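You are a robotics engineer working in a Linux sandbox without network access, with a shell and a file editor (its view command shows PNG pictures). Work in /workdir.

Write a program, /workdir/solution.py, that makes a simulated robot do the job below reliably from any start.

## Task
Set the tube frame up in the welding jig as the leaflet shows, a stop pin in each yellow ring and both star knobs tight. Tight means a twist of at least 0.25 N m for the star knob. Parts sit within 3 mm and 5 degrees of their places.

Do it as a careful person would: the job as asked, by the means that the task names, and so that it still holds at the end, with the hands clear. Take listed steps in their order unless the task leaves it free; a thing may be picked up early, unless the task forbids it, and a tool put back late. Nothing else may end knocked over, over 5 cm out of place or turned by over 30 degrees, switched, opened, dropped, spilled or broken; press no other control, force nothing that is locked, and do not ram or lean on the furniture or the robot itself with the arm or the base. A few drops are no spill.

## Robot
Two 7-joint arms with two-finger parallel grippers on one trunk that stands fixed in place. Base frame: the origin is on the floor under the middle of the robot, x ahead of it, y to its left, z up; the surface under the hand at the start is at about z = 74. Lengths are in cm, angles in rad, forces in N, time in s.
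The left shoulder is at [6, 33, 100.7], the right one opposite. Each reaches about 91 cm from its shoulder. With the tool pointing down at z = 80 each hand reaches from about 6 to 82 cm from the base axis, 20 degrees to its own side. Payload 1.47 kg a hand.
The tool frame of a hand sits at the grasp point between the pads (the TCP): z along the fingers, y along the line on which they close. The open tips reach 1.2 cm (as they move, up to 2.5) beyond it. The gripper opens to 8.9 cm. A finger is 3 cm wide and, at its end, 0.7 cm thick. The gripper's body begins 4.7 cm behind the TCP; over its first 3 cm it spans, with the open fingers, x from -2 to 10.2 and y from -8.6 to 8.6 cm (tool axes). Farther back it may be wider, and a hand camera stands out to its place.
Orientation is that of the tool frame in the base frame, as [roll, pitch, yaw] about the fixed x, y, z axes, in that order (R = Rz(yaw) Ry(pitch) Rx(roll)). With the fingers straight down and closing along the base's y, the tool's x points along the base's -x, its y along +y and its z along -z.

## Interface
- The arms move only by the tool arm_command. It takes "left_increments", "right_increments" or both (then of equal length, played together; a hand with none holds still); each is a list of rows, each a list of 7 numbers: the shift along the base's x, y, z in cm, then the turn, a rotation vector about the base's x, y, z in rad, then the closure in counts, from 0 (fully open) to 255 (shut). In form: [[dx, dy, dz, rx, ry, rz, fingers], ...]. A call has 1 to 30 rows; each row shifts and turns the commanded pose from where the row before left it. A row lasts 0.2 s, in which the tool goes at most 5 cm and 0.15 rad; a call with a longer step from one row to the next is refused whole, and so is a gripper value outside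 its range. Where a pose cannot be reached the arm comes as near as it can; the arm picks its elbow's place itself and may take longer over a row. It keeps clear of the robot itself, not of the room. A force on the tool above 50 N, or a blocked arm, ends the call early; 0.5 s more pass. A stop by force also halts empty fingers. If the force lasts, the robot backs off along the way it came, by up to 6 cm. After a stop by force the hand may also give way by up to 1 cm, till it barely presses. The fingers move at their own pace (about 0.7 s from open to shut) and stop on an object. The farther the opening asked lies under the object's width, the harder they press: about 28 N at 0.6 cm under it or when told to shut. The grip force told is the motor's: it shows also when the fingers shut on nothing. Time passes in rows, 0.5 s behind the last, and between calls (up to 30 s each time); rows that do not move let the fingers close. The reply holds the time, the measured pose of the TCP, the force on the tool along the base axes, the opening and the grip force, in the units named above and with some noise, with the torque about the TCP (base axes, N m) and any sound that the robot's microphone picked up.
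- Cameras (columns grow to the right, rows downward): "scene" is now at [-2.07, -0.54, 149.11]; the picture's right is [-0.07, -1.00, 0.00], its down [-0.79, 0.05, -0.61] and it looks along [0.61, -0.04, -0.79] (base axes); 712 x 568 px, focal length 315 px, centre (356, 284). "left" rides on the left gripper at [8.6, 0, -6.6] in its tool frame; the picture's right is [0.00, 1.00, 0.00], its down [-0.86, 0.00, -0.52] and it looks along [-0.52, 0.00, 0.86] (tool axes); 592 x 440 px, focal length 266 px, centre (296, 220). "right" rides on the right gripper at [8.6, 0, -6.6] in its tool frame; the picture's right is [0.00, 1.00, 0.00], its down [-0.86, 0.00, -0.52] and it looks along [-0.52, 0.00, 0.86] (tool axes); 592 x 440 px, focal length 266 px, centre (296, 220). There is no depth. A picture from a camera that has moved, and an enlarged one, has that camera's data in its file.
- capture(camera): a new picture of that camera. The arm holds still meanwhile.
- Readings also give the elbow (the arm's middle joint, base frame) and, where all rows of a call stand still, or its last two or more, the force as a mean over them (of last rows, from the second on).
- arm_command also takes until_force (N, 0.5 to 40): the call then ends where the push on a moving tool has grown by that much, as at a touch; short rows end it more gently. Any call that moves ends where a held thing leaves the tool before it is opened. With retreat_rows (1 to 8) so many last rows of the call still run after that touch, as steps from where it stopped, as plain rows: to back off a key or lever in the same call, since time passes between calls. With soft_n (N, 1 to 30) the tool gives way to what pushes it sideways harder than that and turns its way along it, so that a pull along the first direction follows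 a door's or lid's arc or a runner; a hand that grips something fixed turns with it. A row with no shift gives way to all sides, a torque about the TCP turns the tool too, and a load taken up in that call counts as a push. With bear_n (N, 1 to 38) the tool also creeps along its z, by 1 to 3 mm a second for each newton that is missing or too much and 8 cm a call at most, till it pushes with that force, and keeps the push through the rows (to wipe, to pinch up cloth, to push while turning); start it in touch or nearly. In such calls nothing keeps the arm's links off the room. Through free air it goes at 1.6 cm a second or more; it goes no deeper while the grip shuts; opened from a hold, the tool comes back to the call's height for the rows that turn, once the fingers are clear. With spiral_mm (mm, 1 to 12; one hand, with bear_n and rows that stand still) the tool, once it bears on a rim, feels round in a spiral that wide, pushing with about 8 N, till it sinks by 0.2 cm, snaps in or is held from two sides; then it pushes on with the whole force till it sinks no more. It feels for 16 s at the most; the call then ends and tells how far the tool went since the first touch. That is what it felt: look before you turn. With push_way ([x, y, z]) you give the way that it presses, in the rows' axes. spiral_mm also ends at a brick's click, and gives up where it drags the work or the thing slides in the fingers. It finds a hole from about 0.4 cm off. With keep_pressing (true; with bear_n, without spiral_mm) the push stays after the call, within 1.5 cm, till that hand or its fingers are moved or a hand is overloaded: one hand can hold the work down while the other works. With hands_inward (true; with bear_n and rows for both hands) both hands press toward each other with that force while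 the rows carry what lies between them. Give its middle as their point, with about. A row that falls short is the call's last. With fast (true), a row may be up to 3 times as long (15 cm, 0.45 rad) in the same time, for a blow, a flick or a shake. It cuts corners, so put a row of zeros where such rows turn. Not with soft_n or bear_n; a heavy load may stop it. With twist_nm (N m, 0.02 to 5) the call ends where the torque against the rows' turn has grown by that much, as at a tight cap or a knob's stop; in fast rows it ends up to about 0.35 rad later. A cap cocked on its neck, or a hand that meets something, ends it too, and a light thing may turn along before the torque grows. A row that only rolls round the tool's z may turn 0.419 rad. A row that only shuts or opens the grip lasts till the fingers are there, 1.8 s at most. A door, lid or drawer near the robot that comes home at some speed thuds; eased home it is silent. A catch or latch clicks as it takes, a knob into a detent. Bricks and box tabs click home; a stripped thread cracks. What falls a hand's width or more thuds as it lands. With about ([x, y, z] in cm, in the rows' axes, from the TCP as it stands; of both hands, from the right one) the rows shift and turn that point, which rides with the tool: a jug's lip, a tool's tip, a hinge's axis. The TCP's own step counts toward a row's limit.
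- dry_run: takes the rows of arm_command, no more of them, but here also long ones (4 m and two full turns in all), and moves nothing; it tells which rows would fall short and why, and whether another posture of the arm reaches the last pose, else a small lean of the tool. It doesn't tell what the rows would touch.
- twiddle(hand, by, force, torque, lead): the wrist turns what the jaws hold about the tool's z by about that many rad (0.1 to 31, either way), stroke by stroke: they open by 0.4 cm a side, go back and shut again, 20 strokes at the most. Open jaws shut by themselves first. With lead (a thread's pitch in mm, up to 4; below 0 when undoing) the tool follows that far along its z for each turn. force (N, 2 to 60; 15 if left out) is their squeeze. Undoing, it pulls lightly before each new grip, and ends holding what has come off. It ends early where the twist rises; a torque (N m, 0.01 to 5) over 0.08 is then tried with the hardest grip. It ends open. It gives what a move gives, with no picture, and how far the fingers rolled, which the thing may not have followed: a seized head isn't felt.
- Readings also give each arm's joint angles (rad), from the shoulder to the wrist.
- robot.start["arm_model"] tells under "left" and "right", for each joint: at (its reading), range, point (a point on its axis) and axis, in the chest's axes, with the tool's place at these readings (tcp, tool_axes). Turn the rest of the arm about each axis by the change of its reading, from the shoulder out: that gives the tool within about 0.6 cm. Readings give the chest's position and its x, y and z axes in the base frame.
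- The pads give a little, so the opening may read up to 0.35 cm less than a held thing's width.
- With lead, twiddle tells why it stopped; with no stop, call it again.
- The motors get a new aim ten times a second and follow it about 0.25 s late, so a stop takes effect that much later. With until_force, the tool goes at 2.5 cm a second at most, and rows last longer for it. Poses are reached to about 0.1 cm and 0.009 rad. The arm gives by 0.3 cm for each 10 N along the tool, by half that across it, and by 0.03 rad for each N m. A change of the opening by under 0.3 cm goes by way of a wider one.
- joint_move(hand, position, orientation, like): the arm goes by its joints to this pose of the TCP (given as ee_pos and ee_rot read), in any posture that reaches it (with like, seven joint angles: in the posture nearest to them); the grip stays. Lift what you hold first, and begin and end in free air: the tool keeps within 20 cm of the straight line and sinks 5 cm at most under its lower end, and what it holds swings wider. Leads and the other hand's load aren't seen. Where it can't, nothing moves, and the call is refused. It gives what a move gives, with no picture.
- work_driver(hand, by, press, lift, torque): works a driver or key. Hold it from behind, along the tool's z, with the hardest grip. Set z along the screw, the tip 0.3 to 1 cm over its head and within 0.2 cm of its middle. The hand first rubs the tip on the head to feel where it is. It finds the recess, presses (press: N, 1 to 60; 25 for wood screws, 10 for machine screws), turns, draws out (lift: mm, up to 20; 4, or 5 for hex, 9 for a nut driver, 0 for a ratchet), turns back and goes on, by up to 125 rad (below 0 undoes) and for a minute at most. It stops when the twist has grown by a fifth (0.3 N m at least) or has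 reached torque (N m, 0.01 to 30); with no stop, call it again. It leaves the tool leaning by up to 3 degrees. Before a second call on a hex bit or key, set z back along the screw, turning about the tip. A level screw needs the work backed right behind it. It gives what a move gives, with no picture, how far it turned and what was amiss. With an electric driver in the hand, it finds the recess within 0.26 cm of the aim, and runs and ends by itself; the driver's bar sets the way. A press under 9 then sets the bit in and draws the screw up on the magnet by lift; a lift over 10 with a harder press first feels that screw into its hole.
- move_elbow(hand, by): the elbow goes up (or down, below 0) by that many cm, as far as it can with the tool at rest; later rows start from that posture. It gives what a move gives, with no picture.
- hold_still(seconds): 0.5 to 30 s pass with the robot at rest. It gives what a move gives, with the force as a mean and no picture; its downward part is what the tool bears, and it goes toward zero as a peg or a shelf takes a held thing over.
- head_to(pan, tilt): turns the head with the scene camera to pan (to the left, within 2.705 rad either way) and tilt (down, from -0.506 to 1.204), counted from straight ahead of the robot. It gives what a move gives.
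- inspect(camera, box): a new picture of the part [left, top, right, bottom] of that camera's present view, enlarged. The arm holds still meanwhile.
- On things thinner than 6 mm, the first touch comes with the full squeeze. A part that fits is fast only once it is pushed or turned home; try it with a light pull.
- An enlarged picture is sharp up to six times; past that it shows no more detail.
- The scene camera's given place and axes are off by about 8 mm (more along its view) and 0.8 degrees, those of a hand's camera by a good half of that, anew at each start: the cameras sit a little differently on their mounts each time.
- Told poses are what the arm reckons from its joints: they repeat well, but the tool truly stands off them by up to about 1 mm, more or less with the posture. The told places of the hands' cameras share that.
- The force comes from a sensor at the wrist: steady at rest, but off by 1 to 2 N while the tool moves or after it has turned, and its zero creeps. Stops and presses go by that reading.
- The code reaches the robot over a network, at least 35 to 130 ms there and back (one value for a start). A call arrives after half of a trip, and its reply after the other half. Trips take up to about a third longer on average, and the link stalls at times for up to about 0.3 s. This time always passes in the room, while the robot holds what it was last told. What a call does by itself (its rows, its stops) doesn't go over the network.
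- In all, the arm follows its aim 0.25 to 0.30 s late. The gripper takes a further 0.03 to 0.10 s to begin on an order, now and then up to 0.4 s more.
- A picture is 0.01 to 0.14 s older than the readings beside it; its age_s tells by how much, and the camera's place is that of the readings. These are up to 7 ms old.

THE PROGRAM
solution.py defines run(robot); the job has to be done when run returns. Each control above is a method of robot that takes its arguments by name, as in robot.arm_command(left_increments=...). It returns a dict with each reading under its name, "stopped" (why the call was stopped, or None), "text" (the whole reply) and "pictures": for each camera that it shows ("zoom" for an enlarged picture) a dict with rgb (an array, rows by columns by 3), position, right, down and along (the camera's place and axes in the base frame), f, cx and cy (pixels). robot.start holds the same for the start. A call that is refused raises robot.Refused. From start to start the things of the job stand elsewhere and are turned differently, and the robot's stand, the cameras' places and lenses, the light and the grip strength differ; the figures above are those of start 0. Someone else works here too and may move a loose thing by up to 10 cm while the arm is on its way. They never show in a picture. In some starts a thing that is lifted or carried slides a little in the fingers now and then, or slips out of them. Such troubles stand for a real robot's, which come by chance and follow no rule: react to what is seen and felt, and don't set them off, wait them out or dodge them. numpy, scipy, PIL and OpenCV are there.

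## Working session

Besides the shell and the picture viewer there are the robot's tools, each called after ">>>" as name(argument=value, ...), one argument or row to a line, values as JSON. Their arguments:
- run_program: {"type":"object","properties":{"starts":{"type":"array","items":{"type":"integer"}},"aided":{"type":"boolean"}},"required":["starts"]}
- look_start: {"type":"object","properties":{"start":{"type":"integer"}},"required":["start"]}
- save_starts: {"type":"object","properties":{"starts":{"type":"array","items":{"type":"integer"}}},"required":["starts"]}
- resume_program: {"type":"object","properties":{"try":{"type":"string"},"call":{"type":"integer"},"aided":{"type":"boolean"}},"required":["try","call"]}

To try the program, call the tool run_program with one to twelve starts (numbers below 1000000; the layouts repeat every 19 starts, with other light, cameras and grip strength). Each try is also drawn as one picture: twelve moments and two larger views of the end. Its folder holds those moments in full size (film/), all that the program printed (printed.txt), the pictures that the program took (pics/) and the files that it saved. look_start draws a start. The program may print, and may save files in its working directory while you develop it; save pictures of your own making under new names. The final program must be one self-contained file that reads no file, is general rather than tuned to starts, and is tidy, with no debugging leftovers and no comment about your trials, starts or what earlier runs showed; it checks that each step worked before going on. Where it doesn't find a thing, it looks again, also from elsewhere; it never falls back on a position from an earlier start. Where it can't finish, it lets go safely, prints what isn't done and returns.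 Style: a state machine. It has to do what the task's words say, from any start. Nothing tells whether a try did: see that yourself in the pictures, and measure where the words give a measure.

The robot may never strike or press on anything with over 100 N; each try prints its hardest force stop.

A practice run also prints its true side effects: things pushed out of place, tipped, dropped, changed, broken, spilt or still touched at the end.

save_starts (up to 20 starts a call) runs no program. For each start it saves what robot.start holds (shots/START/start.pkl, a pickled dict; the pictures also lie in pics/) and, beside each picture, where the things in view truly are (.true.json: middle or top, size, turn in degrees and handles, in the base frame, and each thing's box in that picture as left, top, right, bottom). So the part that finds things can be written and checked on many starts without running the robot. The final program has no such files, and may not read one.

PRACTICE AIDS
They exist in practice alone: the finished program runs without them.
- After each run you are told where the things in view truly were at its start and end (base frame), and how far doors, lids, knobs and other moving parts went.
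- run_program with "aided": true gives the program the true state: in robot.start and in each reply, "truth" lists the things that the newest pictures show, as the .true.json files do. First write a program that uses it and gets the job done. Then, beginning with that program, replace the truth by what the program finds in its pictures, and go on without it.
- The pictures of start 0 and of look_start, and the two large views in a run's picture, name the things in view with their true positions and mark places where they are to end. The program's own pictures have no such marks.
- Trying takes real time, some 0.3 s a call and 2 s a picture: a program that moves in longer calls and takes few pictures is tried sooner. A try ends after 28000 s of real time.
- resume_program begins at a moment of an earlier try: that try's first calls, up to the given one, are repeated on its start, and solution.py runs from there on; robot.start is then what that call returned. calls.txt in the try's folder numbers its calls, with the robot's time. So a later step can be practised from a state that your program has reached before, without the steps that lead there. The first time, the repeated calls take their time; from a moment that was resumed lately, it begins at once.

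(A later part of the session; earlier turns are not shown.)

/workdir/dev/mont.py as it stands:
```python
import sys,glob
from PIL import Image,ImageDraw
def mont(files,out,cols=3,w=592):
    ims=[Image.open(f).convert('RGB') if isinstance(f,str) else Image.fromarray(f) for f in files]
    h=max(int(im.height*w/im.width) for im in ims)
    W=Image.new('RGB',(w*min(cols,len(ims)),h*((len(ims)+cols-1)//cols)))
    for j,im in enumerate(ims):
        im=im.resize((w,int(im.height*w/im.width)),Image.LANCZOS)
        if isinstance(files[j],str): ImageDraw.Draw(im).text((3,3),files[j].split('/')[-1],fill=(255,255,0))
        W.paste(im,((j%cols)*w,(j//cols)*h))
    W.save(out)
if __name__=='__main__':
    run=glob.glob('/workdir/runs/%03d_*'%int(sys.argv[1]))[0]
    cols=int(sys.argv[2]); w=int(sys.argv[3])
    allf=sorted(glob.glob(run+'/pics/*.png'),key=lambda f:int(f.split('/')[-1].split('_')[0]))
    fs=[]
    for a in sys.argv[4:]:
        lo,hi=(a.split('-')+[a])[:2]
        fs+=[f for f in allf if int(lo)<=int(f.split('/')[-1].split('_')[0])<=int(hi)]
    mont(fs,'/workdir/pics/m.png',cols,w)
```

```bash
cd /workdir && cat src/c_view.py src/d_fit.py
```

```text
# --------------------------------------------------------------------------
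# Pictures
# --------------------------------------------------------------------------


class View:
    """A picture with its camera, whose told place is corrected by mount and carried into frame."""

    def __init__(self, picture, mount=np.zeros(6), frame=np.eye(4), screens=()):
        left, _, right = np.linalg.svd([picture["right"], picture["down"], picture["along"]])
        told = left @ right
        self.picture, self.rgb, self.screens = picture, picture["rgb"], list(screens)
        self.eye = carry(frame, picture["position"] + mount[:3] @ told)
        self.axes = turn(mount[3:]) @ told @ frame[:3, :3].T
        self.f = picture["f"]
        self.centre = np.array([picture["cx"], picture["cy"]]) - 0.5
        self.size = np.array(self.rgb.shape[1::-1])

    def project(self, points):
        local = (points - self.eye) @ self.axes.T
        return local[..., :2] / np.maximum(local[..., 2:], 0.1) * self.f + self.centre

    def on_level(self, pixels, z):
        flat = (np.asarray(pixels, float) - self.centre) / self.f
        rays = flat @ self.axes[:2] + self.axes[2]
        return self.eye + rays * (z - self.eye[2]) / np.minimum(rays[..., 2:], -1e-3)

    def scale(self, points):
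        """Pixels per cm at these points."""
        return self.f / np.maximum((points - self.eye) @ self.axes[2], 1.0)

    def box_around(self, points, margin):
        """The part of the picture, in its proportions, that holds the points with margin cm to spare."""
        pixels, spare = self.project(points), margin * self.scale(points.mean(0))
        low, high = np.clip([pixels.min(0) - spare, pixels.max(0) + spare], 0, self.size)
        half = self.size / 2 * np.clip(max(*((high - low) / self.size), self.scale(points.mean(0)) / 36), 1 / 6, 1)
        middle = np.clip((low + high) / 2, half, self.size - half)
        return np.r_[middle - half, middle + half]

    def frames(self, points, border=3):
        pixels = self.project(points)
        return ((pixels > border) & (pixels < self.size - 1 - border)).all(-1)

    def shows(self, points, solids=()):
        """Which points are in the picture, behind neither robot nor solids."""
        seen = self.frames(points)
        points = points + 0.4 * unit(self.eye - points)
        low, high = np.vstack([points, self.eye]).min(0), np.vstack([points, self.eye]).max(0)
        for hull in [*self.screens, *solids]:
            if seen.any() and (hull.low < high).all() and (hull.high > low).all():
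                seen[seen] = ~hull.hides(self.eye, points[seen], 0.12)
        return seen

    @staticmethod
    def sample(image, pixels):
        grid = pixels.reshape(-1, pixels.shape[-2], 2).astype(np.float32)
        values = cv2.remap(image, grid, None, cv2.INTER_LINEAR, borderMode=cv2.BORDER_REPLICATE)
        return values.reshape(pixels.shape[:-1] + image.shape[2:])

    @cached_property
    def tones(self):
        """Log brightness, redness and blueness of every pixel."""
        red, green, blue = cv2.split(np.log(cv2.GaussianBlur(self.rgb.astype(np.float32), (0, 0), 0.8) + 12))
        return cv2.merge([(red + green + blue) / 3, red - green, blue - green])

    @property
    def yellow(self):
        _, redness, blueness = cv2.split(self.tones)
        return (blueness + 1.5 * np.maximum(redness - 0.15, 0) < -0.62) & (abs(redness - 0.1) < 0.3)

    @cached_property
    def contrast(self):
        """Brightness and two colour differences without their slow changes, in units of the grain."""
        red, green, blue = cv2.split(self.rgb.astype(np.float32))
        image = cv2.merge([(red + green + blue) / 3, red - blue, red + blue - 2 * green])
        image = cv2.GaussianBlur(image, (0, 0), 1.0) - 0.8 * cv2.GaussianBlur(image, (0, 0), 4.0)
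        grain = np.median(abs(image[2:] - image[:-2])[::3, ::3], axis=(0, 1)) / 2
        return image / np.maximum(grain, 0.1).astype(np.float32)

    @cached_property
    def edge_maps(self):
        """Strength (0 to 255) of the edges at and beside each pixel, for each direction of the normal."""
        dx, dy = (cv2.Sobel(self.contrast, cv2.CV_32F, *order, scale=0.125) for order in ((1, 0), (0, 1)))
        xx, xy, yy = (np.einsum("ijk,ijk->ij", a, b) for a, b in ((dx, dx), (dx, dy), (dy, dy)))
        maps = []
        for cos, sin, _ in ring_of(1.0, 0, 2 * DIRECTIONS)[:DIRECTIONS].astype(np.float32):
            across = np.sqrt(abs(xx * cos * cos + xy * 2 * cos * sin + yy * sin * sin))
            along = 0.75 * np.sqrt(abs(xx + yy - across ** 2))
            across = np.maximum(across - ECHO * cv2.dilate(across, np.ones((9, 9), np.uint8)), 0)
            maps.append(cv2.dilate((255 * edge_strength(across, along)).astype(np.uint8), np.ones((3, 3), np.uint8)))
        return np.array(maps)

    def lookup(self, image, points, *layer):
        column, row = np.moveaxis(np.clip(self.project(points) + 0.5, 0, self.size - 1).astype(int), -1, 0)
        return image[(*layer, row, column)]

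    def project_edges(self, points, tangents):
        """Pixels of the points, and unit normals of their edges in the picture."""
        pixels = self.project(points)
        return pixels, unit(self.project(points + 0.01 * tangents) - pixels)[:, ::-1] * (-1, 1)

    def edges_across(self, pixels, normals, reach, keep=6):
        """Offsets (pixels) and strengths (0 to 1) of the best edges on each normal."""
        steps = np.arange(-int(reach) - 2, int(reach) + 3)
        lanes = normals[:, None, None, ::-1] * (1, -1) * np.array([-2.0, 0, 2.0])[:, None, None]
        strip = self.sample(self.contrast, pixels[:, None, None] + lanes + normals[:, None, None] * steps[:, None])
        across = np.linalg.norm((strip[:, :, 2:] - strip[:, :, :-2]).mean(1), axis=2) / 2
        along = np.linalg.norm(strip[:, 2, 2:-2] - strip[:, 0, 2:-2], axis=2) / 4
        before, here, after = across[:, :-2], across[:, 1:-1], across[:, 2:]
        echo = ECHO * cv2.dilate(here, np.ones((1, 13), np.uint8))
        strength = edge_strength(np.maximum(here - echo, 0), along) * ((here >= before) & (here > after))
        offset = steps[2:-2] + np.clip((after - before) / np.maximum(4 * here - 2 * (before + after), 1e-6), -0.5, 0.5)
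        best = np.argsort(-strength, axis=1)[:, :keep]
        return np.take_along_axis(offset, best, 1), np.take_along_axis(strength, best, 1)


ECHO = 0.25
DIRECTIONS = 12


def edge_strength(across, along):
    return across ** 2 / (across ** 2 + 4 * along ** 2 + 9)


def fit_circle(points):
    flat = points[:, :2]
    x, y, k = np.linalg.lstsq(np.c_[2 * flat, np.ones(len(flat))], (flat ** 2).sum(1), rcond=None)[0]
    radius = np.sqrt(max(k + x * x + y * y, 0))
    return np.array([x, y]), radius, np.linalg.norm(flat - (x, y), axis=1).std()


def ring_pixels(view, z):
    """Where the middles of the whole yellow rings lie in the picture."""
    spokes = ring_of(1.0, 0, 48)
    radii = np.linspace(RING_RADIUS - 0.3, RING_RADIUS + 0.35, 40)
    found = []
    for contour in cv2.findContours(view.yellow.astype(np.uint8), cv2.RETR_EXTERNAL, cv2.CHAIN_APPROX_NONE)[0]:
        if len(contour) < 20:
            continue
        middle, radius, spread = fit_circle(view.on_level(contour[:, 0], z))
        if abs(radius - RING_RADIUS) > 0.35 or spread > 0.08:
            continue
        reach = radii * (radius + 0.03) / RING_RADIUS
        rays = np.r_[middle, z] + spokes[:, None] * reach[:, None]
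        if not view.frames(rays, 0).all():
            continue
        red = view.sample(view.rgb[..., 0].astype(np.float32), view.project(rays))
        inner, outer = red[:, :4].mean(1, keepdims=True), red[:, -4:].mean(1, keepdims=True)
        rim = reach[0] + ((red - outer) / np.maximum(inner - outer, 1)).mean(1) * np.ptp(reach)
        middle, _, spread = fit_circle(middle + spokes[:, :2] * rim[:, None])
        if spread < 0.03:
            found.append(view.project(np.r_[middle, z]))
    return np.reshape(found, (-1, 2))


def match_rings(points):
    """The plate pose that puts its rings on most of these points, or None."""
    best, best_score = None, 4.0
    for (a, b), (i, j) in itertools.product(itertools.combinations(points, 2), itertools.permutations(RINGS, 2)):
        span = np.linalg.norm(j - i)
        yaw = wrap(heading(b - a) - heading(j - i))
        if span > 15 and abs(np.linalg.norm(b - a) / span - 1) < 0.06 and abs(yaw) <= np.pi / 2:
            rotation = turn(Z * yaw)
            pose = pose_at((a + b - rotation @ (i + j)) / 2, rotation)
            misses = np.linalg.norm(carry(pose, RINGS)[:, None] - points, axis=2).min(1)
            score = np.exp(-(misses / 1.5) ** 2).sum()
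            if score > best_score:
                best, best_score = pose, score
    return best


def find_plate(views, z):
    """The plate's pose from the rings that these views show on level z, or None."""
    points = []
    for view in views:
        for point in view.on_level(ring_pixels(view, z), z):
            if all(np.linalg.norm(point - other) > 2.5 for other in points):
                points.append(point)
    return match_rings(np.array(points)) if len(points) > 4 else None


def calibrate(pictures, plate, slack):
    """Fit a camera's mount, and the plate's pose within slack cm, to the rings; None if they don't agree."""
    z = plate[2, 3]
    views = [View(picture) for picture in pictures]
    seeming = find_plate(views, z)
    if seeming is None:
        return None
    sightings = []
    for view in views:
        pixels = ring_pixels(view, z)
        gaps = np.linalg.norm(view.on_level(pixels, z)[:, None] - carry(seeming, RINGS), axis=2)
        close = gaps.min(1) < 2.4
        sightings.append((view.picture, pixels[close], RINGS[gaps.argmin(1)[close]]))

    def moved(x):
        return nudged(plate, np.r_[x[6:9], 0, 0, x[9]])

    def misses(x):
        seen = [(View(p, x[:6]).project(carry(moved(x), rings)) - pixels).ravel() for p, pixels, rings in sightings]
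        return np.concatenate(seen + [0.2 * x / [0.8, 0.8, 1.5, 0.012, 0.012, 0.012, slack, slack, slack, slack / 20]])

    result = least_squares(misses, np.zeros(10), loss="soft_l1", f_scale=0.6, x_scale="jac")
    trace("calibrate", len(result.fun) // 2 - 5, result.x, np.sqrt(np.mean(result.fun[:-10] ** 2)), moved(result.x)[:3, 3], np.degrees(heading(moved(result.x)[:3, 0])))
    return (result.x[:6], moved(result.x)) if np.median(abs(result.fun)) < 1.0 else None


def stitched(tiles):
    """One picture from enlarged parts of the same view."""
    f = np.median([tile["f"] for tile in tiles])
    zooms = [f / tile["f"] for tile in tiles]
    lows = np.array([-zoom * np.array([t["cx"], t["cy"]]) for t, zoom in zip(tiles, zooms)])
    highs = lows + [zoom * np.array(t["rgb"].shape[1::-1]) for t, zoom in zip(tiles, zooms)]
    origin = lows.min(0)
    width, height = (highs.max(0) - origin).astype(int)
    rgb = np.zeros((height, width, 3), np.uint8)
    for tile, zoom, low in zip(tiles, zooms, lows):
        warp = np.c_[zoom * np.eye(2), low - origin + (zoom - 1) / 2]
        cv2.warpAffine(tile["rgb"], warp, (width, height), rgb, cv2.INTER_CUBIC, cv2.BORDER_TRANSPARENT)
    return dict(tiles[0], rgb=rgb, f=f, cx=-origin[0], cy=-origin[1])

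# --------------------------------------------------------------------------
# Matching outlines to pictures
# --------------------------------------------------------------------------


@dataclass
class Match:
    pose: np.ndarray
    support: float = 0.0  # share of the visible outline that lies on edges
    seen: float = 0.0     # share of the outline that is visible, summed over views


def edge_evidence(shape, pose, views, moves, solids, span):
    """Edges near the outline: how they move with the pose, offsets, strengths, widths (cm)."""
    rows, seen = [], 0.0
    for view in views:
        points, tangents, weights = shape.outline(pose, view.eye)
        shown = view.shows(points, solids)
        if shown.sum() < 6:
            continue
        seen += weights[shown].sum() / weights.sum()
        points, tangents, weights = points[shown], tangents[shown], weights[shown]
        pixels, normals = view.project_edges(points, tangents)
        motion = moves[:, None, :3] + np.cross(moves[:, None, 3:], points - pose[:3, 3])
        rates = 100 * ((view.project(points + 0.01 * motion) - pixels) * normals).sum(2).T
        scale = view.scale(points)[:, None]
        reach = min(span * np.linalg.norm(rates, axis=1).max() + 0.15 * scale.max() + 3, 150)
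        offsets, strengths = view.edges_across(pixels, normals, reach)
        rows.append((rates / scale, offsets / scale, strengths, np.hypot(EDGE_WIDTH, 0.7 / scale), weights))
    return [np.concatenate(column) for column in zip(*rows)], seen


EDGE_WIDTH = 0.045


def fit(shape, pose, views, moves, solids=(), stiffness=0.02):
    """Move the pose along the twists in moves till its outline lies on edges."""
    random = np.random.default_rng(0)
    amounts, support, seen = np.zeros(len(moves)), 0.0, 0.0
    for span, count in ((1.0, 400), (0.25, 60), (0.0, 1)):
        evidence, seen = edge_evidence(shape, nudged(pose, amounts @ moves), views, moves, solids, span)
        if not evidence:
            return Match(pose)
        rates, offsets, strengths, width, weights = evidence
        weights = weights / weights.sum()

        def judge(steps, blur):
            misses = offsets - (steps @ rates.T)[..., None]
            agreement = strengths / (1 + misses ** 2 / (3 * (width ** 2 + blur ** 2))) ** 2
            nearest = agreement.argmax(2)[..., None]
            agreement, misses = (np.take_along_axis(a, nearest, 2)[..., 0] for a in (agreement, misses))
            return agreement @ weights - stiffness * ((amounts + steps) ** 2).sum(1), agreement, misses

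        blur = 0.15 * span * np.sqrt(weights @ (rates ** 2).sum(1))
        steps = random.uniform(-span, span, (count, len(moves))) * np.linspace(0, 1, count)[:, None] ** 0.3
        steps = steps[np.argsort(-judge(steps, blur)[0])[:16]]
        for _ in range(8):
            _, agreement, misses = judge(steps, blur)
            pull = weights * agreement * 2 / (3 * (width[:, 0] ** 2 + blur ** 2) + misses ** 2)
            curvature = (rates.T * pull[:, None]) @ rates + stiffness * np.eye(len(moves))
            slope = (pull * misses) @ rates - stiffness * (amounts + steps)
            steps = steps + np.linalg.solve(curvature, slope[..., None])[..., 0]
            blur *= 0.65
        scores, agreement, _ = judge(steps, 0.0)
        amounts, support = amounts + steps[scores.argmax()], agreement[scores.argmax()] @ weights
    return Match(nudged(pose, amounts @ moves), support, seen)
```

```bash
cd /workdir && cat src/e_find.py src/f_hand.py
```

```text
PLACE_TOLERANCE = 0.24
ANGLE_TOLERANCE = 0.06


@dataclass(eq=False)
class Thing:
    kind: Kind
    pose: np.ndarray
    support: float = 1.0
    tight: bool = False

    def nearest_alike(self, pose):
        """That pose, turned in the way that needs the least turning from this one and looks the same."""
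        if self.kind in (PIN, KNOB):
            return pose_at(pose[:3, 3], turn_between(self.pose[:3, 2], pose[:3, 2]) @ self.pose[:3, :3])
        alike = [pose @ pose_at(0, symmetry) for symmetry in self.kind.symmetries]
        return min(alike, key=lambda other: angle_between(self.pose, other))

    def sits_at(self, place):
        off = self.pose[:3, 3] - place[:3, 3]
        if self.kind is KNOB:
            return np.hypot(*off[:2]) < 0.4 and -0.4 < off[2] < 1.3 and self.pose[2, 2] > 0.98
        slant = np.arccos(min(self.pose[2, 2], 1)) if self.kind is PIN else angle_between(self.pose, self.nearest_alike(place))
        return np.linalg.norm(off) < PLACE_TOLERANCE and slant < ANGLE_TOLERANCE

    @property
    def placed(self):
        return any(map(self.sits_at, self.kind.places))

    @property
    def solids(self):
        return self.kind.shape.solids(self.pose)


def on_bench(points, margin):
    low, high = np.transpose([TABLE_X, TABLE_Y])
    return ((points[..., :2] > low + margin) & (points[..., :2] < high - margin)).all(-1)


def solids_of(things):
    return BOLTED_DOWN + [hull for thing in things for hull in thing.solids]


class Terrain:
    """The height of whatever stands on the bench, as a map."""

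    CELL = 0.125
    CORNER = np.array([-50.0, -80.0])
    SIZE = np.array([840, 1280])

    def __init__(self, solids):
        self.maps = {0: np.full(self.SIZE, TABLE, np.float32)}
        for hull in solids:
            low, high = self.cell(hull.low), self.cell(hull.high) + 1
            spots = np.moveaxis(np.mgrid[low[0]:high[0], low[1]:high[1]], 0, -1) * self.CELL + self.CORNER
            outline = np.zeros(high - low, np.uint8)
            corners = ((hull.corners[:, :2] - self.CORNER) / self.CELL - low)[:, ::-1]
            cv2.fillConvexPoly(outline, cv2.convexHull(corners.round().astype(np.int32)), 1)
            roof = hull.planes[hull.planes[:, 2] > 0.05]
            top = np.minimum(((spots @ roof[:, :2].T + roof[:, 3]) / -roof[:, 2]).min(2), hull.high[2])
            patch = self.maps[0][low[0]:high[0], low[1]:high[1]]
            np.maximum(patch, np.where(outline, top, TABLE), out=patch)

    def cell(self, points):
        return np.clip((points[..., :2] - self.CORNER) / self.CELL + 0.5, 0, self.SIZE - 1).astype(int)

    def height(self, points, margin=0.0):
        """The greatest height within margin of each point."""
        cells = round(margin / self.CELL)
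        if cells not in self.maps:
            known = max(k for k in self.maps if k < cells)
            disc = cv2.getStructuringElement(cv2.MORPH_ELLIPSE, (2 * (cells - known) + 1,) * 2)
            self.maps[cells] = cv2.dilate(self.maps[known], disc)
        return self.maps[cells][tuple(np.moveaxis(self.cell(points), -1, 0))]


def on_edges(view, shape, rotation, spots, count):
    """How well count points of the outline lie on edges, with the shape at each of the spots."""
    middle = spots.mean(0)
    points, tangents, weights = shape.outline(pose_at(middle, rotation), view.eye)
    chosen = np.searchsorted(weights.cumsum(), (np.arange(count) + 0.5) / count * weights.sum())
    normals = view.project_edges(points[chosen], tangents[chosen])[1]
    layers = np.round(heading(normals) / np.pi * DIRECTIONS).astype(int) % DIRECTIONS
    return view.lookup(view.edge_maps, spots[:, None] + (points[chosen] - middle), layers).mean(1) / 255


def lies_square(kind, pose):
    """Whether the thing rests on a flat face, so that only its place and yaw are open."""
    upright = abs(pose[2, :3]) > 0.9995
    return upright[2] if kind in (PIN, KNOB) else upright.any()


def resting_moves(kind, pose, span):
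    spin = min(span / kind.shape.radius, 0.35)
    if lies_square(kind, pose):
        return freedoms([span * X, span * Y], [] if kind is PIN else [spin * Z])
    return free_moves(kind, pose, span)


def free_moves(kind, pose, span):
    spin = min(span / kind.shape.radius, 0.35)
    if kind in (PIN, KNOB):
        return freedoms(span * np.diag([1, 1, 0.6]), spin * pose[:3, :2 if kind is PIN else 3].T)
    return freedoms(span * np.diag([1, 1, 0.6]), pose[:3, :3].T * [[min(span / 3, 0.3)], [spin], [spin]])


def merit(kind, match):
    """A match's support, less for a pose that is half hidden or had more ways to fit."""
    return match.support * min(1.0, 0.55 + 0.75 * match.seen) - (0 if lies_square(kind, match.pose) else 0.05)


def can_rest(kind, pose, terrain):
    """Whether the pose is clear of other things and, if it leans, has one to lean on."""
    core = carry(pose, 0.8 * kind.shape.points[::5])
    leaning = kind is PIN and 0.35 < pose[2, 2] < 0.99
    propped = terrain.height(carry(pose, kind.spine[0]), 1.5) > core[:, 2].min() + 0.6
    return np.mean(core[:, 2] < terrain.height(core) - 0.3) < 0.03 and (propped or not leaning)


def crown_of(kind, rotation):
    return kind.spine @ rotation.T + Z * kind.rise


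class Search:
    """Finds things in one view; what has been found is not found again."""

    def __init__(self, view, known, phantoms=()):
        self.view, self.phantoms, self.things = view, phantoms, []
        bench = np.mgrid[TABLE_X[0]:TABLE_X[1], TABLE_Y[0]:TABLE_Y[1], TABLE:TABLE + 1].reshape(3, -1).T
        tones = view.lookup(view.tones, bench[view.shows(bench, solids_of(known))])
        self.wood = np.median(tones, 0) if len(tones) else np.zeros(3)
        self.unclaimed = np.ones(view.rgb.shape[:2], np.uint8)
        for thing in known:
            self.claim(thing)

    def claim(self, thing):
        self.things.append(thing)
        for hull in thing.solids if thing.kind in ORDER else []:
            outline = cv2.convexHull(np.clip(self.view.project(hull.corners), -2e4, 2e4).astype(np.int32))
            cv2.fillConvexPoly(self.unclaimed, outline, 0)

    def find(self, kind, count):
        """The best matches of that kind, count at the most."""
        view, solids = self.view, solids_of(self.things)
        terrain = Terrain(solids)
        coloured = cv2.inRange(view.tones, self.wood + kind.colour[0], self.wood + kind.colour[1]) & self.unclaimed
        poses = list(itertools.islice(self.guesses(kind, coloured, terrain, solids), 10 + 14 * count))
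        if kind is PIN:
            holes = [(*hole, SEAT) for hole in HOLES]
            holes += [carry(t.pose, (*hole, 0)) for t in self.things if t.kind is RACK for hole in RACK_HOLES]
            poses += [pose_at(hole) for hole in holes if view.lookup(coloured, hole + crown_of(PIN, FLAT)).all()]
        matches = [fit(kind.shape, pose, [view], resting_moves(kind, pose, 0.4), solids) for pose in poses]
        found = []
        for match in sorted(matches, key=lambda match: -merit(kind, match)):
            crown = match.pose[:3, 3] + crown_of(kind, match.pose[:3, :3])
            in_sight = view.lookup(self.unclaimed, crown) & view.shows(crown, solids)
            disproved = any(t.kind is kind and apart(t.pose, match.pose) < 0.6 for t in self.phantoms)
            if len(found) < count and merit(kind, match) > 0.33 and in_sight.mean() > 0.6 and not disproved:
                found.append(Thing(kind, match.pose, merit(kind, match)))
                self.claim(found[-1])
        return found

    def guesses(self, kind, coloured, terrain, solids):
        """Distinct resting poses with the kind's colour on top and edges round them, the best first."""
        floor = np.mgrid[TABLE_X[0]:TABLE_X[1] - 5:0.25, TABLE_Y[0]:TABLE_Y[1]:0.25, 0:1].reshape(3, -1).T
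        floor[:, 2] = terrain.height(floor)
        floor = floor[(floor[:, 2] < 4) & (terrain.height(floor, 0.5) < floor[:, 2] + 0.5)]
        nearby = cv2.dilate(coloured, np.ones((25, 25), np.uint8))
        ranked = []
        for index, (rest, period) in enumerate(kind.rests):
            spots = floor + Z * kind.shape.drop(rest)
            top = Z * crown_of(kind, rest)[:, 2].mean()
            spots = spots[self.view.lookup(nearby, spots + top) > 0]
            spots = spots[self.view.shows(spots + top, solids)]
            ranked += [(score, (index, yaw // 1.2), pose) for score, yaw, pose in self.sweep(kind, rest, period, spots, coloured)]
        given = {}
        for _, family, pose in sorted(ranked, key=lambda entry: -entry[0]):
            if all(apart(pose, other) > 1.2 for other in given.setdefault(family, [])) and can_rest(kind, pose, terrain):
                given[family].append(pose)
                yield pose

    def sweep(self, kind, rest, period, spots, coloured):
        view = self.view
        patches = (spots[:, :2] // 16) @ (1, 100)
        for patch in np.unique(patches):
            near = spots[patches == patch]
            for yaw in np.arange(-period / 2, period / 2 + 1e-6, 0.5 / kind.shape.radius):
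                rotation = turn(Z * yaw) @ rest
                crown = crown_of(kind, rotation)
                left = near[view.lookup(coloured, near + crown[0]) > 0]
                left = left[view.lookup(coloured, left[:, None] + crown).mean(1) > 0.7]
                if len(left):
                    left = left[np.argsort(-on_edges(view, kind.shape, rotation, left, 20))[:60]]
                    scores = on_edges(view, kind.shape, rotation, left, 80)
                    while scores.max() > 0.3:
                        best = left[scores.argmax()]
                        yield scores.max(), yaw, pose_at(best, rotation)
                        scores[np.linalg.norm(left - best, axis=1) < 1.0] = 0

# --------------------------------------------------------------------------
# The hand, and the ways in which it can hold each part
# --------------------------------------------------------------------------

FULL_OPENING = 8.89
PAD = 1.6            # half a pad's width
WRIST_BACK = 24.7    # from the TCP back along the tool to the wrist's offset
WRIST_OFFSET = 7.6
ARM_LENGTH = 64.2    # from the shoulder to the wrist, nearly stretched
MAX_SPIN = 2.8
MAX_LEAN = 1.1


def finger_tip(opening):
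    """How far the tips reach beyond the TCP."""
    return np.sqrt(5.5 ** 2 - (opening / 2 - 0.893) ** 2) - 3.004


def along_edges(lofts, step):
    edges = [edge[:2] for loft in lofts for edge in Shape.edges(loft)]
    points = [np.linspace(a, b, int(np.linalg.norm(b - a) / step) + 2) for a, b in edges]
    return np.unique(np.concatenate(points).round(3), axis=0)


class HandModel:
    """The gripper at one opening, in the tool's frame."""

    def __init__(self, opening):
        half, tip = opening / 2, finger_tip(opening)
        pad = block((-PAD, PAD), (half, half + 0.7), (tip - 3.9, tip))
        backing = np.r_[block((-0.9, 0.9), (half, half + 1.35), (tip - 3.9, tip - 1.6)),
                        block((-0.9, 0.9), (half, half + 0.8), [tip - 1.0])]
        links = np.r_[block((-1.9, 1.9), (1.0, 5.8 + 0.65 * half), (-9.0, tip - 6.8)),
                      block((-1.7, 1.7), (half, half + 2.3), [tip - 3.9])]
        palm = np.r_[block((-3.8, 3.8), (-5.3, 5.3), (-13, -8)), block((-2.3, 3.2), (-5.3, 5.3), [-4.7])]
        plug = block((-5.7, -3), (-2.5, 2.5), (-12, -8))
        camera = block((7.2, 11.3), (-1.7, 1.7), (-11, -6))
        wrist = lathe([(-27, 5.5), (-12, 4.8)], 10)
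        pads, backings, links = ([loft, loft * (-1, -1, 1)] for loft in (pad, backing, links))
        fingers = along_edges(pads + backings, 0.75)
        self.fingers = fingers[fingers[:, 2] > tip - 3.3]
        self.body = np.r_[along_edges(links + [palm, plug, camera], 2.6), along_edges([wrist], 5.5)]
        self.jaws = [Hull.around(loft) for loft in pads + backings + links]
        self.bulk = [Hull.around(loft) for loft in (palm, plug, camera, wrist)]


@lru_cache(maxsize=None)
def hand_model(opening):
    return HandModel(opening)


@dataclass
class Grasps:
    """Tool poses in a part's frame, with what speaks against each."""

    poses: np.ndarray
    costs: np.ndarray
    width: float

    @classmethod
    def listed(cls, entries, width):
        """From (yaw, tilt, point of the part, its place across the pad, its depth behind the tips, cost)."""
        poses = [pose_at(point, tool_axes(yaw, tilt)) @ pose_at((-across, 0, depth - finger_tip(width)))
                 for yaw, tilt, point, across, depth, _ in entries]
        return cls(np.array(poses), np.array([entry[-1] for entry in entries]), width)

    @classmethod
    def for_round(cls, yaws, tilts, point, width):
        seats = [(0, 1.1), (0, 0.7), (0, 0.35)]
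        seats += [(side * across, depth) for side in (1, -1) for across, depth in ((0.5, 0.9), (0.4, 0.35), (0.8, 0.5), (1.25, 0.7))]
        return cls.listed([(yaw, tilt, point, across, depth, abs(across) + 2 * (1.1 - depth) ** 2 + 4 * abs(np.sin(2 * yaw)))
                           for yaw in np.radians(yaws) for tilt in np.radians(tilts) for across, depth in seats], width)

    @classmethod
    def for_long(cls, offsets, lows):
        """Across a tube or bar, with the pads' lowest corner so low under its middle."""
        return cls.listed([(yaw, tilt, offset * X, 0, (low - PAD * abs(np.sin(tilt))) / np.cos(tilt),
                            (offset / 4) ** 2 + 4 * (lows[0] - low))
                           for yaw in (0, np.pi) for tilt in np.radians([-30, -15, 0, 15, 25, 35, 45, 55])
                           for offset in offsets for low in lows], TUBE)


GRASPS = {
    PIN: Grasps.for_round([0], [*range(-135, 136, 15), 22, 37, 52, -52, 78, -78], 0.6 * Z, 2.4),
    LONG: Grasps.for_long([0, 2.5, -2.5, 5, -5, 7.5, -7.5, 9.7, -9.7], [0.9, 0.3, -0.25]),
    SHORT: Grasps.for_long([0, 1.5, -1.5, 3, -3, 4.5, -4.5], [0.9, 0.3, -0.25]),
    CROSS: Grasps.for_long([0, 1.7, 3.4, 4.3], [0.9, 0.3, -0.25]),
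    CLAMP: Grasps.for_long([0, 2, 4, 7], [0.36]),
    KNOB: Grasps.for_round([90, -90, 78, -78, 102, -102], [-45, -15, 0, 15, 25, 35, 45, 55, 62, 90, -90, 135, -135], 0 * Z, 4.3),
}


def placed_by(poses, points):
    return np.swapaxes(poses[:, :3, :3] @ points.T, 1, 2) + poses[:, None, :3, 3]


def posture(tools, shoulder):
    """For tool poses: the way out from the shoulder, the tool's lean as a level vector, and its spin."""
    outward = unit((tools[..., :3, 3] - shoulder) * (1, 1, 0))
    side, ahead = tools[..., :3, 0], tools[..., :3, 2]
    level_side = side + ahead * side[..., 2:] / np.maximum(1 - ahead[..., 2:], 1e-6)
    lean = unit(ahead * (1, 1, 0)) * np.arccos(np.clip(-ahead[..., 2:], -1, 1))
    return outward, lean, wrap(heading(level_side) - heading(outward))


def wrist_of(tools, shoulder):
    ahead = tools[..., :3, 2]
    back = tools[..., :3, 3] - WRIST_BACK * ahead
    return back - WRIST_OFFSET * unit(np.cross(ahead, np.cross(Z, back - shoulder)))


def strain(tools, shoulder):
    """How awkward each tool pose is for the arm; infinite where it is out of reach."""
    outward, lean, spin = posture(tools, shoulder)
    forward, sideways = (lean * outward).sum(-1), np.cross(outward, lean)[..., 2]
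    wrist = wrist_of(tools, shoulder) - shoulder
    stretch, out = np.linalg.norm(wrist, axis=-1), np.linalg.norm(wrist[..., :2], axis=-1)
    cost = (np.where(forward > 0, 1.6, 3.0) * forward ** 2 + 4 * sideways ** 2 + 0.1 * spin ** 2
            + (np.maximum(stretch - 60, 0) / 3) ** 2 + (np.maximum(30 - out, 0) / 8) ** 2)
    possible = ((stretch < ARM_LENGTH) & (out > 15) & (abs(spin) < MAX_SPIN) & (np.hypot(forward, sideways) < MAX_LEAN)
                & (abs(tools[..., 2, 1]) < 0.45))
    return np.where(possible, cost + 8 * abs(tools[..., 2, 1]), np.inf)


def crowding(tools, opening, terrain, shoulder):
    """How near each tool pose brings the hand to other things; infinite where it touches."""
    hand = hand_model(opening)
    cost = np.zeros(len(tools))
    fingers = placed_by(tools, hand.fingers)
    for margin, price in ((0.125, np.inf), (0.25, 2.0), (0.5, 1.0), (1.0, 0.4)):
        cost += np.where((fingers[..., 2] < terrain.height(fingers, margin) + 0.2).any(1), price, 0)
    free = np.isfinite(cost)
    forearm = wrist_of(tools[free], shoulder)[:, None] + ring_of(3.5, -5.5, 6)
    body = np.concatenate([placed_by(tools[free], hand.body), forearm], 1)
    for margin, price in ((0.5, np.inf), (1.0, 1.0), (2.0, 0.3)):
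        cost[free] += np.where((body[..., 2] < terrain.height(body, margin) + margin).any(1), price, 0)
    return cost
```

```bash
cd /workdir && cat src/g_plan.py; cat dev/build.py dev/tail.py dev/sk.py; ls dev
```

```text
# --------------------------------------------------------------------------
# Choosing what to move, and how
# --------------------------------------------------------------------------

LET_GO = {PIN: 0.8, KNOB: 0.75}  # how far over its seat a part may be let go
RELAY_PRICE = 3.5
OPENING_SLACKS = ((1.6, 0.0), (0.9, 0.5), (0.5, 1.5))  # wider than the part by, price


@dataclass
class Holds:
    """For each of a kind's grasps, the best way for one arm to take it at one pose."""

    costs: np.ndarray
    tools: np.ndarray
    openings: np.ndarray

    @classmethod
    def at(cls, kind, pose, terrain, arm):
        grasps = GRASPS[kind]
        alike = np.array([pose @ pose_at(0, symmetry) for symmetry in kind.symmetries])
        tools = alike[:, None] @ grasps.poses
        costs = np.repeat(arm.strain(tools)[None], len(OPENING_SLACKS), 0)
        within = np.isfinite(costs[0])
        for layer, (slack, price) in zip(costs, OPENING_SLACKS):
            crowded = crowding(tools[within], grasps.width + slack, terrain, arm.shoulder)
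            layer[within] += price + crowded
            layer[~within] = np.inf
            within[within] = crowded > 0.5
        each = np.arange(len(grasps.costs))
        slack, symmetry = np.unravel_index(costs.reshape(-1, len(each)).argmin(0), costs.shape[:2])
        return cls(costs[slack, symmetry, each], tools[symmetry, each], grasps.width + np.array(OPENING_SLACKS)[slack, 0])


@dataclass
class Move:
    """One part taken by one arm at the tool pose pick and let go at put."""

    cost: float = np.inf
    part: Thing = None
    arm: "Arm" = None
    pick: np.ndarray = None
    put: np.ndarray = None
    openings: tuple = ()
    final: bool = False

    @property
    def goal(self):
        return self.put @ inverse(self.pick) @ self.part.pose


def cheapest(moves):
    return min(moves, key=lambda move: move.cost, default=Move())


def levelled(kind, pose):
    """A pin's pose spun about its own axis so that its y is level."""
    if kind is not PIN:
        return pose
    axis = pose[:3, 2]
    lean = np.arccos(np.clip(axis[2], -1, 1))
    return pose_at(pose[:3, 3], turn(Z * heading(axis) * (np.sin(lean) > 0.01)) @ turn(Y * lean))


def free_spot(kind, rotation, terrain, arms):
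    """The pose of a part so turned on free bench between the arms, or None."""
    between = (-20, np.mean([arm.shoulder[1] for arm in arms]), TABLE)
    spots = np.mgrid[-31:-16:1.0, -40:41:1.0, TABLE:TABLE + 1].reshape(3, -1).T
    spots = spots[np.argsort(np.linalg.norm((spots - between) * (1.5, 1, 1), axis=1))]
    under = spots[:, None] + kind.shape.points[::7] @ rotation.T
    crowded = sum(((terrain.height(under, margin) > TABLE) | ~on_bench(under, margin)).any(1) for margin in (1.0, 2.0, 4.0))
    return pose_at(spots[crowded.argmin()] + Z * kind.shape.drop(rotation), rotation) if crowded.min() < 3 else None


class Planner:
    """Plans for one arrangement of the things; the favourite arm, if any, has first call."""

    def __init__(self, things, arms, favourite=None):
        self.things, self.arms, self.favourite = things, arms, favourite
        self.terrains, self.known = {}, {}

    def terrain(self, without=None):
        if without not in self.terrains:
            self.terrains[without] = Terrain(solids_of(t for t in self.things if t is not without))
        return self.terrains[without]

    def holds(self, part, pose, arm):
        without = part if apart(part.pose, pose) < 2 * part.kind.shape.radius + 3 else None
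        key = part.kind, pose.tobytes(), arm, without
            self.known[key] = Holds.at(part.kind, levelled(part.kind, pose), self.terrain(without), arm)

    def move(self, part, start, goal, final=False):
        moves = []
        for arm in self.arms:
            take, leave = self.holds(part, start, arm), self.holds(part, goal, arm)
            costs = GRASPS[part.kind].costs + take.costs + leave.costs + 0.3 * arm.parked + 30 * max(0.5 - part.support, 0)
            if self.favourite and arm is not self.favourite and start is part.pose:
                costs += 3.0
            best = costs.argmin()
            moves.append(Move(costs[best], part, arm, take.tools[best], leave.tools[best],
                              (take.openings[best], leave.openings[best]), final))
        return cheapest(moves)

    def lay_bys(self, kind):
        """Poses in which a part can be put down and taken afresh."""
        rotations = [FLAT] * (kind in (PIN, KNOB))
        if kind is not KNOB:
            rotations += products(spins(Z, 8), [turn(Y * np.pi / 2) if kind is PIN else FLAT])
        for rotation in rotations:
            spot = free_spot(kind, rotation, self.terrain(), self.arms)
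            if spot is not None:
                yield shifted(spot, Z * LET_GO[PIN]) if rotation[2, 2] < 0.5 else spot

    def covered(self, part):
        """Whether another part lies on this one."""
        top = carry(part.pose, 0.8 * part.kind.shape.points) + 0.7 * Z
        return any(t.pose[2, 3] > part.pose[2, 3] + 1 and (hull.distance(top) < 0).any()
                   for t in self.things if t.kind in ORDER for hull in t.solids)

    def toward(self, part, start, place, relays=2):
        """The first of the moves that take the part to its place, with the cost of them all."""
        moves = [self.move(part, start, shifted(place, Z * LET_GO.get(part.kind, 0)), final=True)]
        if relays and moves[0].cost > RELAY_PRICE + 1:
            for stop in self.stops(part.kind):
                first = self.move(part, start, stop)
                if first.cost + RELAY_PRICE < cheapest(moves).cost:
                    onward = self.toward(part, stop, place, relays - 1)
                    moves.append(replace(first, cost=first.cost + RELAY_PRICE + onward.cost))
        return cheapest(moves)

    def stops(self, kind):
            self.known[kind] = list(self.lay_bys(kind))
        return self.known[kind]

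    def next_move(self, parts, places):
        """Share the parts out among the places, and begin with the easiest."""
        moves = [[self.toward(part, part.pose, place) for place in places] for part in parts]
        pairs = linear_sum_assignment([[min(move.cost, 1e3) for move in row] for row in moves])
        return cheapest(moves[i][j] for i, j in zip(*pairs))

    def shove(self, part, places):
        """The cheapest push along the bench after which the part can be taken."""
        shape, moves = part.kind.shape, []
        core = carry(part.pose, shape.points[::3] * (1, 0.8, 0.8))
        azimuth = 0.0 if part.kind in (PIN, KNOB) else heading(part.pose[:3, 0])
        for way in ring_of(1.0, 0, 8 if part.kind in (PIN, KNOB) else 4) @ turn(Z * azimuth).T:
            for distance in (3.0, 6.0, 10.0, 15.0, 20.0):
                swept = core + np.arange(0.5, distance + 0.5, 0.5)[:, None, None] * way
                end = shifted(part.pose, distance * way)
                if (swept[..., 2] < self.terrain(part).height(swept)).any() or not on_bench(swept, 3.0).all():
                    break
                push = cheapest(self.push(part, way, distance, arm) for arm in self.arms)
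                if push.cost < cheapest(moves).cost:
                    later = Thing(part.kind, end)
                    planner = Planner([later if t is part else t for t in self.things], self.arms)
                    moves.append(replace(push, cost=push.cost + 0.2 * distance + planner.next_move([later], places).cost))
        return cheapest(moves)

    def push(self, part, way, distance, arm):
        """Where the fingers come down behind the part, and where they end."""
        body = carry(part.pose, part.kind.shape.points) - part.pose[:3, 3]
        across = np.cross(Z, way)
        opening = 4.0 if np.ptp(body @ across) > 8 else 0.0
        rear = part.pose[:3, 3] + way * (body @ way).min() + Z * (body[:, 2].min() + min(np.ptp(body[:, 2]), TUBE) / 2)
        ways = []
        for yaw, tilt in itertools.product(np.arange(0, 4, 2 if opening else 1) * np.pi / 2, (0, 0.3, 0.55, 0.7, 0.8, 0.9)):
            axes = tool_axes(heading(way) + yaw, tilt)
            tips = hand_model(opening).fingers @ axes.T
            tips = tips[tips[:, 2] < tips[:, 2].min() + 0.1]
            touching = rear - (tips @ way).max() * way - tips[:, 2].min() * Z
            ways += [(pose_at(touching + aside * across - back * way, axes), back, 2 * abs(aside) + 0.3 * back)
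                     for back in (0.7, 1.2, 1.7, 2.3, 3.0) for aside in (0, 0.5, -0.5, 1, -1)]
        starts, backs, prices = map(np.array, zip(*ways))
        costs = prices + crowding(starts, opening, self.terrain(), arm.shoulder) + arm.strain(starts)
        ends = starts.copy()
        for _ in range(12):
            ends[:, :3, 3] += np.outer(backs + distance, way) / 12
            costs += (crowding(ends, opening, self.terrain(part), arm.shoulder) + arm.strain(ends)) / 12
        best = costs.argmin()
        return Move(costs[best], part, arm, starts[best], ends[best], (opening, opening))
"""python3 dev/build.py [final] [extra.py ...]"""
import sys,glob,re
src=''.join(open(f).read().rstrip('\n')+'\n'+('\n' if i else '\n') for i,f in enumerate(sorted(glob.glob('/workdir/src/*.py'))))
src=re.sub(r'\n{4,}','\n\n\n',src).rstrip('\n')+'\n'
if 'final' in sys.argv:
    src=''.join(l for l in src.splitlines(True) if not re.match(r'\s*(trace|sketch)\(',l))
else:
    src+=open('/workdir/dev/tail.py').read()+''.join(open(f).read() for f in sys.argv[1:])
compile(src,'solution.py','exec');open('/workdir/solution.py','w').write(src);print(src.count('\n'),'lines')


import pickle, time, traceback
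np.set_printoptions(precision=2, suppress=True, linewidth=200)
_LOG = open("trace.txt", "w")
_N = [0]
def _fmt(a):
    if isinstance(a, (float, np.floating)): return "%.2f" % a
    if isinstance(a, tuple): return "(" + " ".join(map(_fmt, a)) + ")"
    if isinstance(a, (list, np.ndarray)): return "[" + " ".join("%.2f" % x for x in np.ravel(a)) + "]"
    return str(a)
def trace(*a):
    _LOG.write(" ".join(map(_fmt, a)) + "\n"); _LOG.flush()
_print = print
def print(*a):
    trace("!!", *a); _print(*a)
def sketch(name, views, items):
    _N[0] += 1
    trace("sketch", _N[0], name)
    names = {id(k.shape): k.name for k in ORDER + (RACK, LEAFLET)}
    vs = [dict(picture=dict(v.picture, rgb=cv2.imencode(".png", v.rgb)[1]), eye=v.eye, axes=v.axes, screens=[(h.planes, h.corners) for h in v.screens]) for v in views]
    job = _JOB[0]
    pickle.dump(dict(name=name, views=vs, items=[(names.get(id(s), "face"), p) for s, p in items], things=[(t.kind.name, t.pose, t is job.move.part) for t in job.things],
                     tool=job.move.arm.pose if job.move.arm else None, held=job.held), open("sk%03d.pkl" % _N[0], "wb"))
_JOB = []
def run(robot):
    t0 = time.time()
    _JOB.append(JigJob(robot))
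    try:
        _JOB[0].run()
    except Exception:
        print(traceback.format_exc())
    _print("real", round(time.time() - t0), "clock", _JOB[0].link.readings["clock"], "moves", _JOB[0].moves)
"""python3 dev/sk.py 012_start3 cols width n1 n2 ..."""
from lib import *
ims=[]
for n in sys.argv[4:]:
    d=load_sketch(sys.argv[1],int(n))
    ims+=[label(draw(v,d['items']),n+' '+d['name']) for v in d['views']]
mont(ims,'pics/m.png',int(sys.argv[2]),int(sys.argv[3]))
base0.py
build.py
cal0.py
cal5.pkl
collect.py
lib.py
m2.py
meas.py
mont.py
par.sh
sk.py
t.py
t_cal.py
t_col.py
t_find.py
t_mosaic.py
t_plan.py
tail.py
x_short.py
```

```bash
cd /workdir && cat dev/lib.py && python3 dev/sk.py 012_start16 3 600 2 3 5 7
```

```text
import glob,sys,pickle,time
sys.path.insert(0,'/workdir/dev')
for _f in sorted(glob.glob('/workdir/src/*.py')):
    exec(compile(open(_f).read(),_f,'exec'))
from mont import mont
from meas import ortho
np.set_printoptions(precision=2,suppress=True,linewidth=170)
def draw(view,items,crop=None,size=400,gain=1.0):
    """items: (shape,pose[,colour]); crop: (point, radius cm)"""
    if crop is None: k=1;o=np.zeros(2);im=view.rgb.copy()
    else:
        c=view.project(np.array(crop[0],float));r=crop[1]*view.scale(np.array(crop[0],float));k=size/2/r;o=c-r
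        im=cv2.warpAffine(view.rgb,np.array([[k,0,-k*o[0]],[0,k,-k*o[1]]]),(size,size),flags=cv2.INTER_CUBIC)
    if gain!=1: im=(255*(im/255.)**(1/gain)).astype(np.uint8)
    for it in items:
        p,t,w=it[0].outline(it[1],view.eye);sh=view.shows(p)
        for q in (view.project(p[sh])-o)*k: cv2.circle(im,(int(q[0]*16),int(q[1]*16)),10,it[2] if len(it)>2 else (0,255,0),-1,cv2.LINE_AA,4)
    return im
def label(im,t):
    for i,l in enumerate(t.split('\n')): cv2.putText(im,l,(2,12+13*i),0,.42,(255,255,0),1)
    return im
def survey(s):
    cal=pickle.load(open('data/cal.pkl','rb'))[s]
    L=pickle.load(open(f'data/survey{s}.pkl','rb'));truth=L.pop()
    py=round((cal['scene'][1][1,3]+.47)/5)*5-.47
    for t in truth: t['p']=np.array(t['centre'])-[61.5,py,77.25]
    return {c:[View(l[2],cal[c][0],inverse(cal[c][1])) for l in L if l[0]==c] for c in('scene','left','right')},cal,truth
def pano(s):
    V,cal,T=survey(s)
    v0=V['scene'][0]
    c=v0.project(np.array([[x,y,-3.2] for x in(-40,42) for y in(-64,64)]));lo=np.maximum(c.min(0),0).astype(int);hi=np.minimum(c.max(0),v0.size).astype(int)
    p0=dict(v0.picture);p0.update(rgb=p0['rgb'][lo[1]:hi[1],lo[0]:hi[0]],cx=p0['cx']-lo[0],cy=p0['cy']-lo[1])
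    return View(stitched([p0]+[v.picture for v in V['scene'][1:]]),cal['scene'][0],inverse(cal['scene'][1])),V,cal,T
def trace(*a): pass
def sketch(*a): pass
KN={k.name:k for k in ORDER+(RACK,LEAFLET)}
def load_sketch(run,n):
    d=pickle.load(open(sorted(glob.glob(f'/workdir/runs/*{run}'))[-1]+'/sk%03d.pkl'%n,'rb'));vs=[]
    for e in d['views']:
        v=View(dict(e['picture'],rgb=cv2.imdecode(e['picture']['rgb'],1)),screens=[Hull(*h) for h in e['screens']]);v.eye,v.axes=e['eye'],e['axes'];vs.append(v)
    d['views']=vs;d['items']=[(KN[n].shape if n in KN else PLATE_FACE,p) for n,p in d['items']]
    d['others']=[Thing(KN[n],p) for n,p,me in d['things'] if not me];d['part']=next((Thing(KN[n],p) for n,p,me in d['things'] if me),None)
    return d
```

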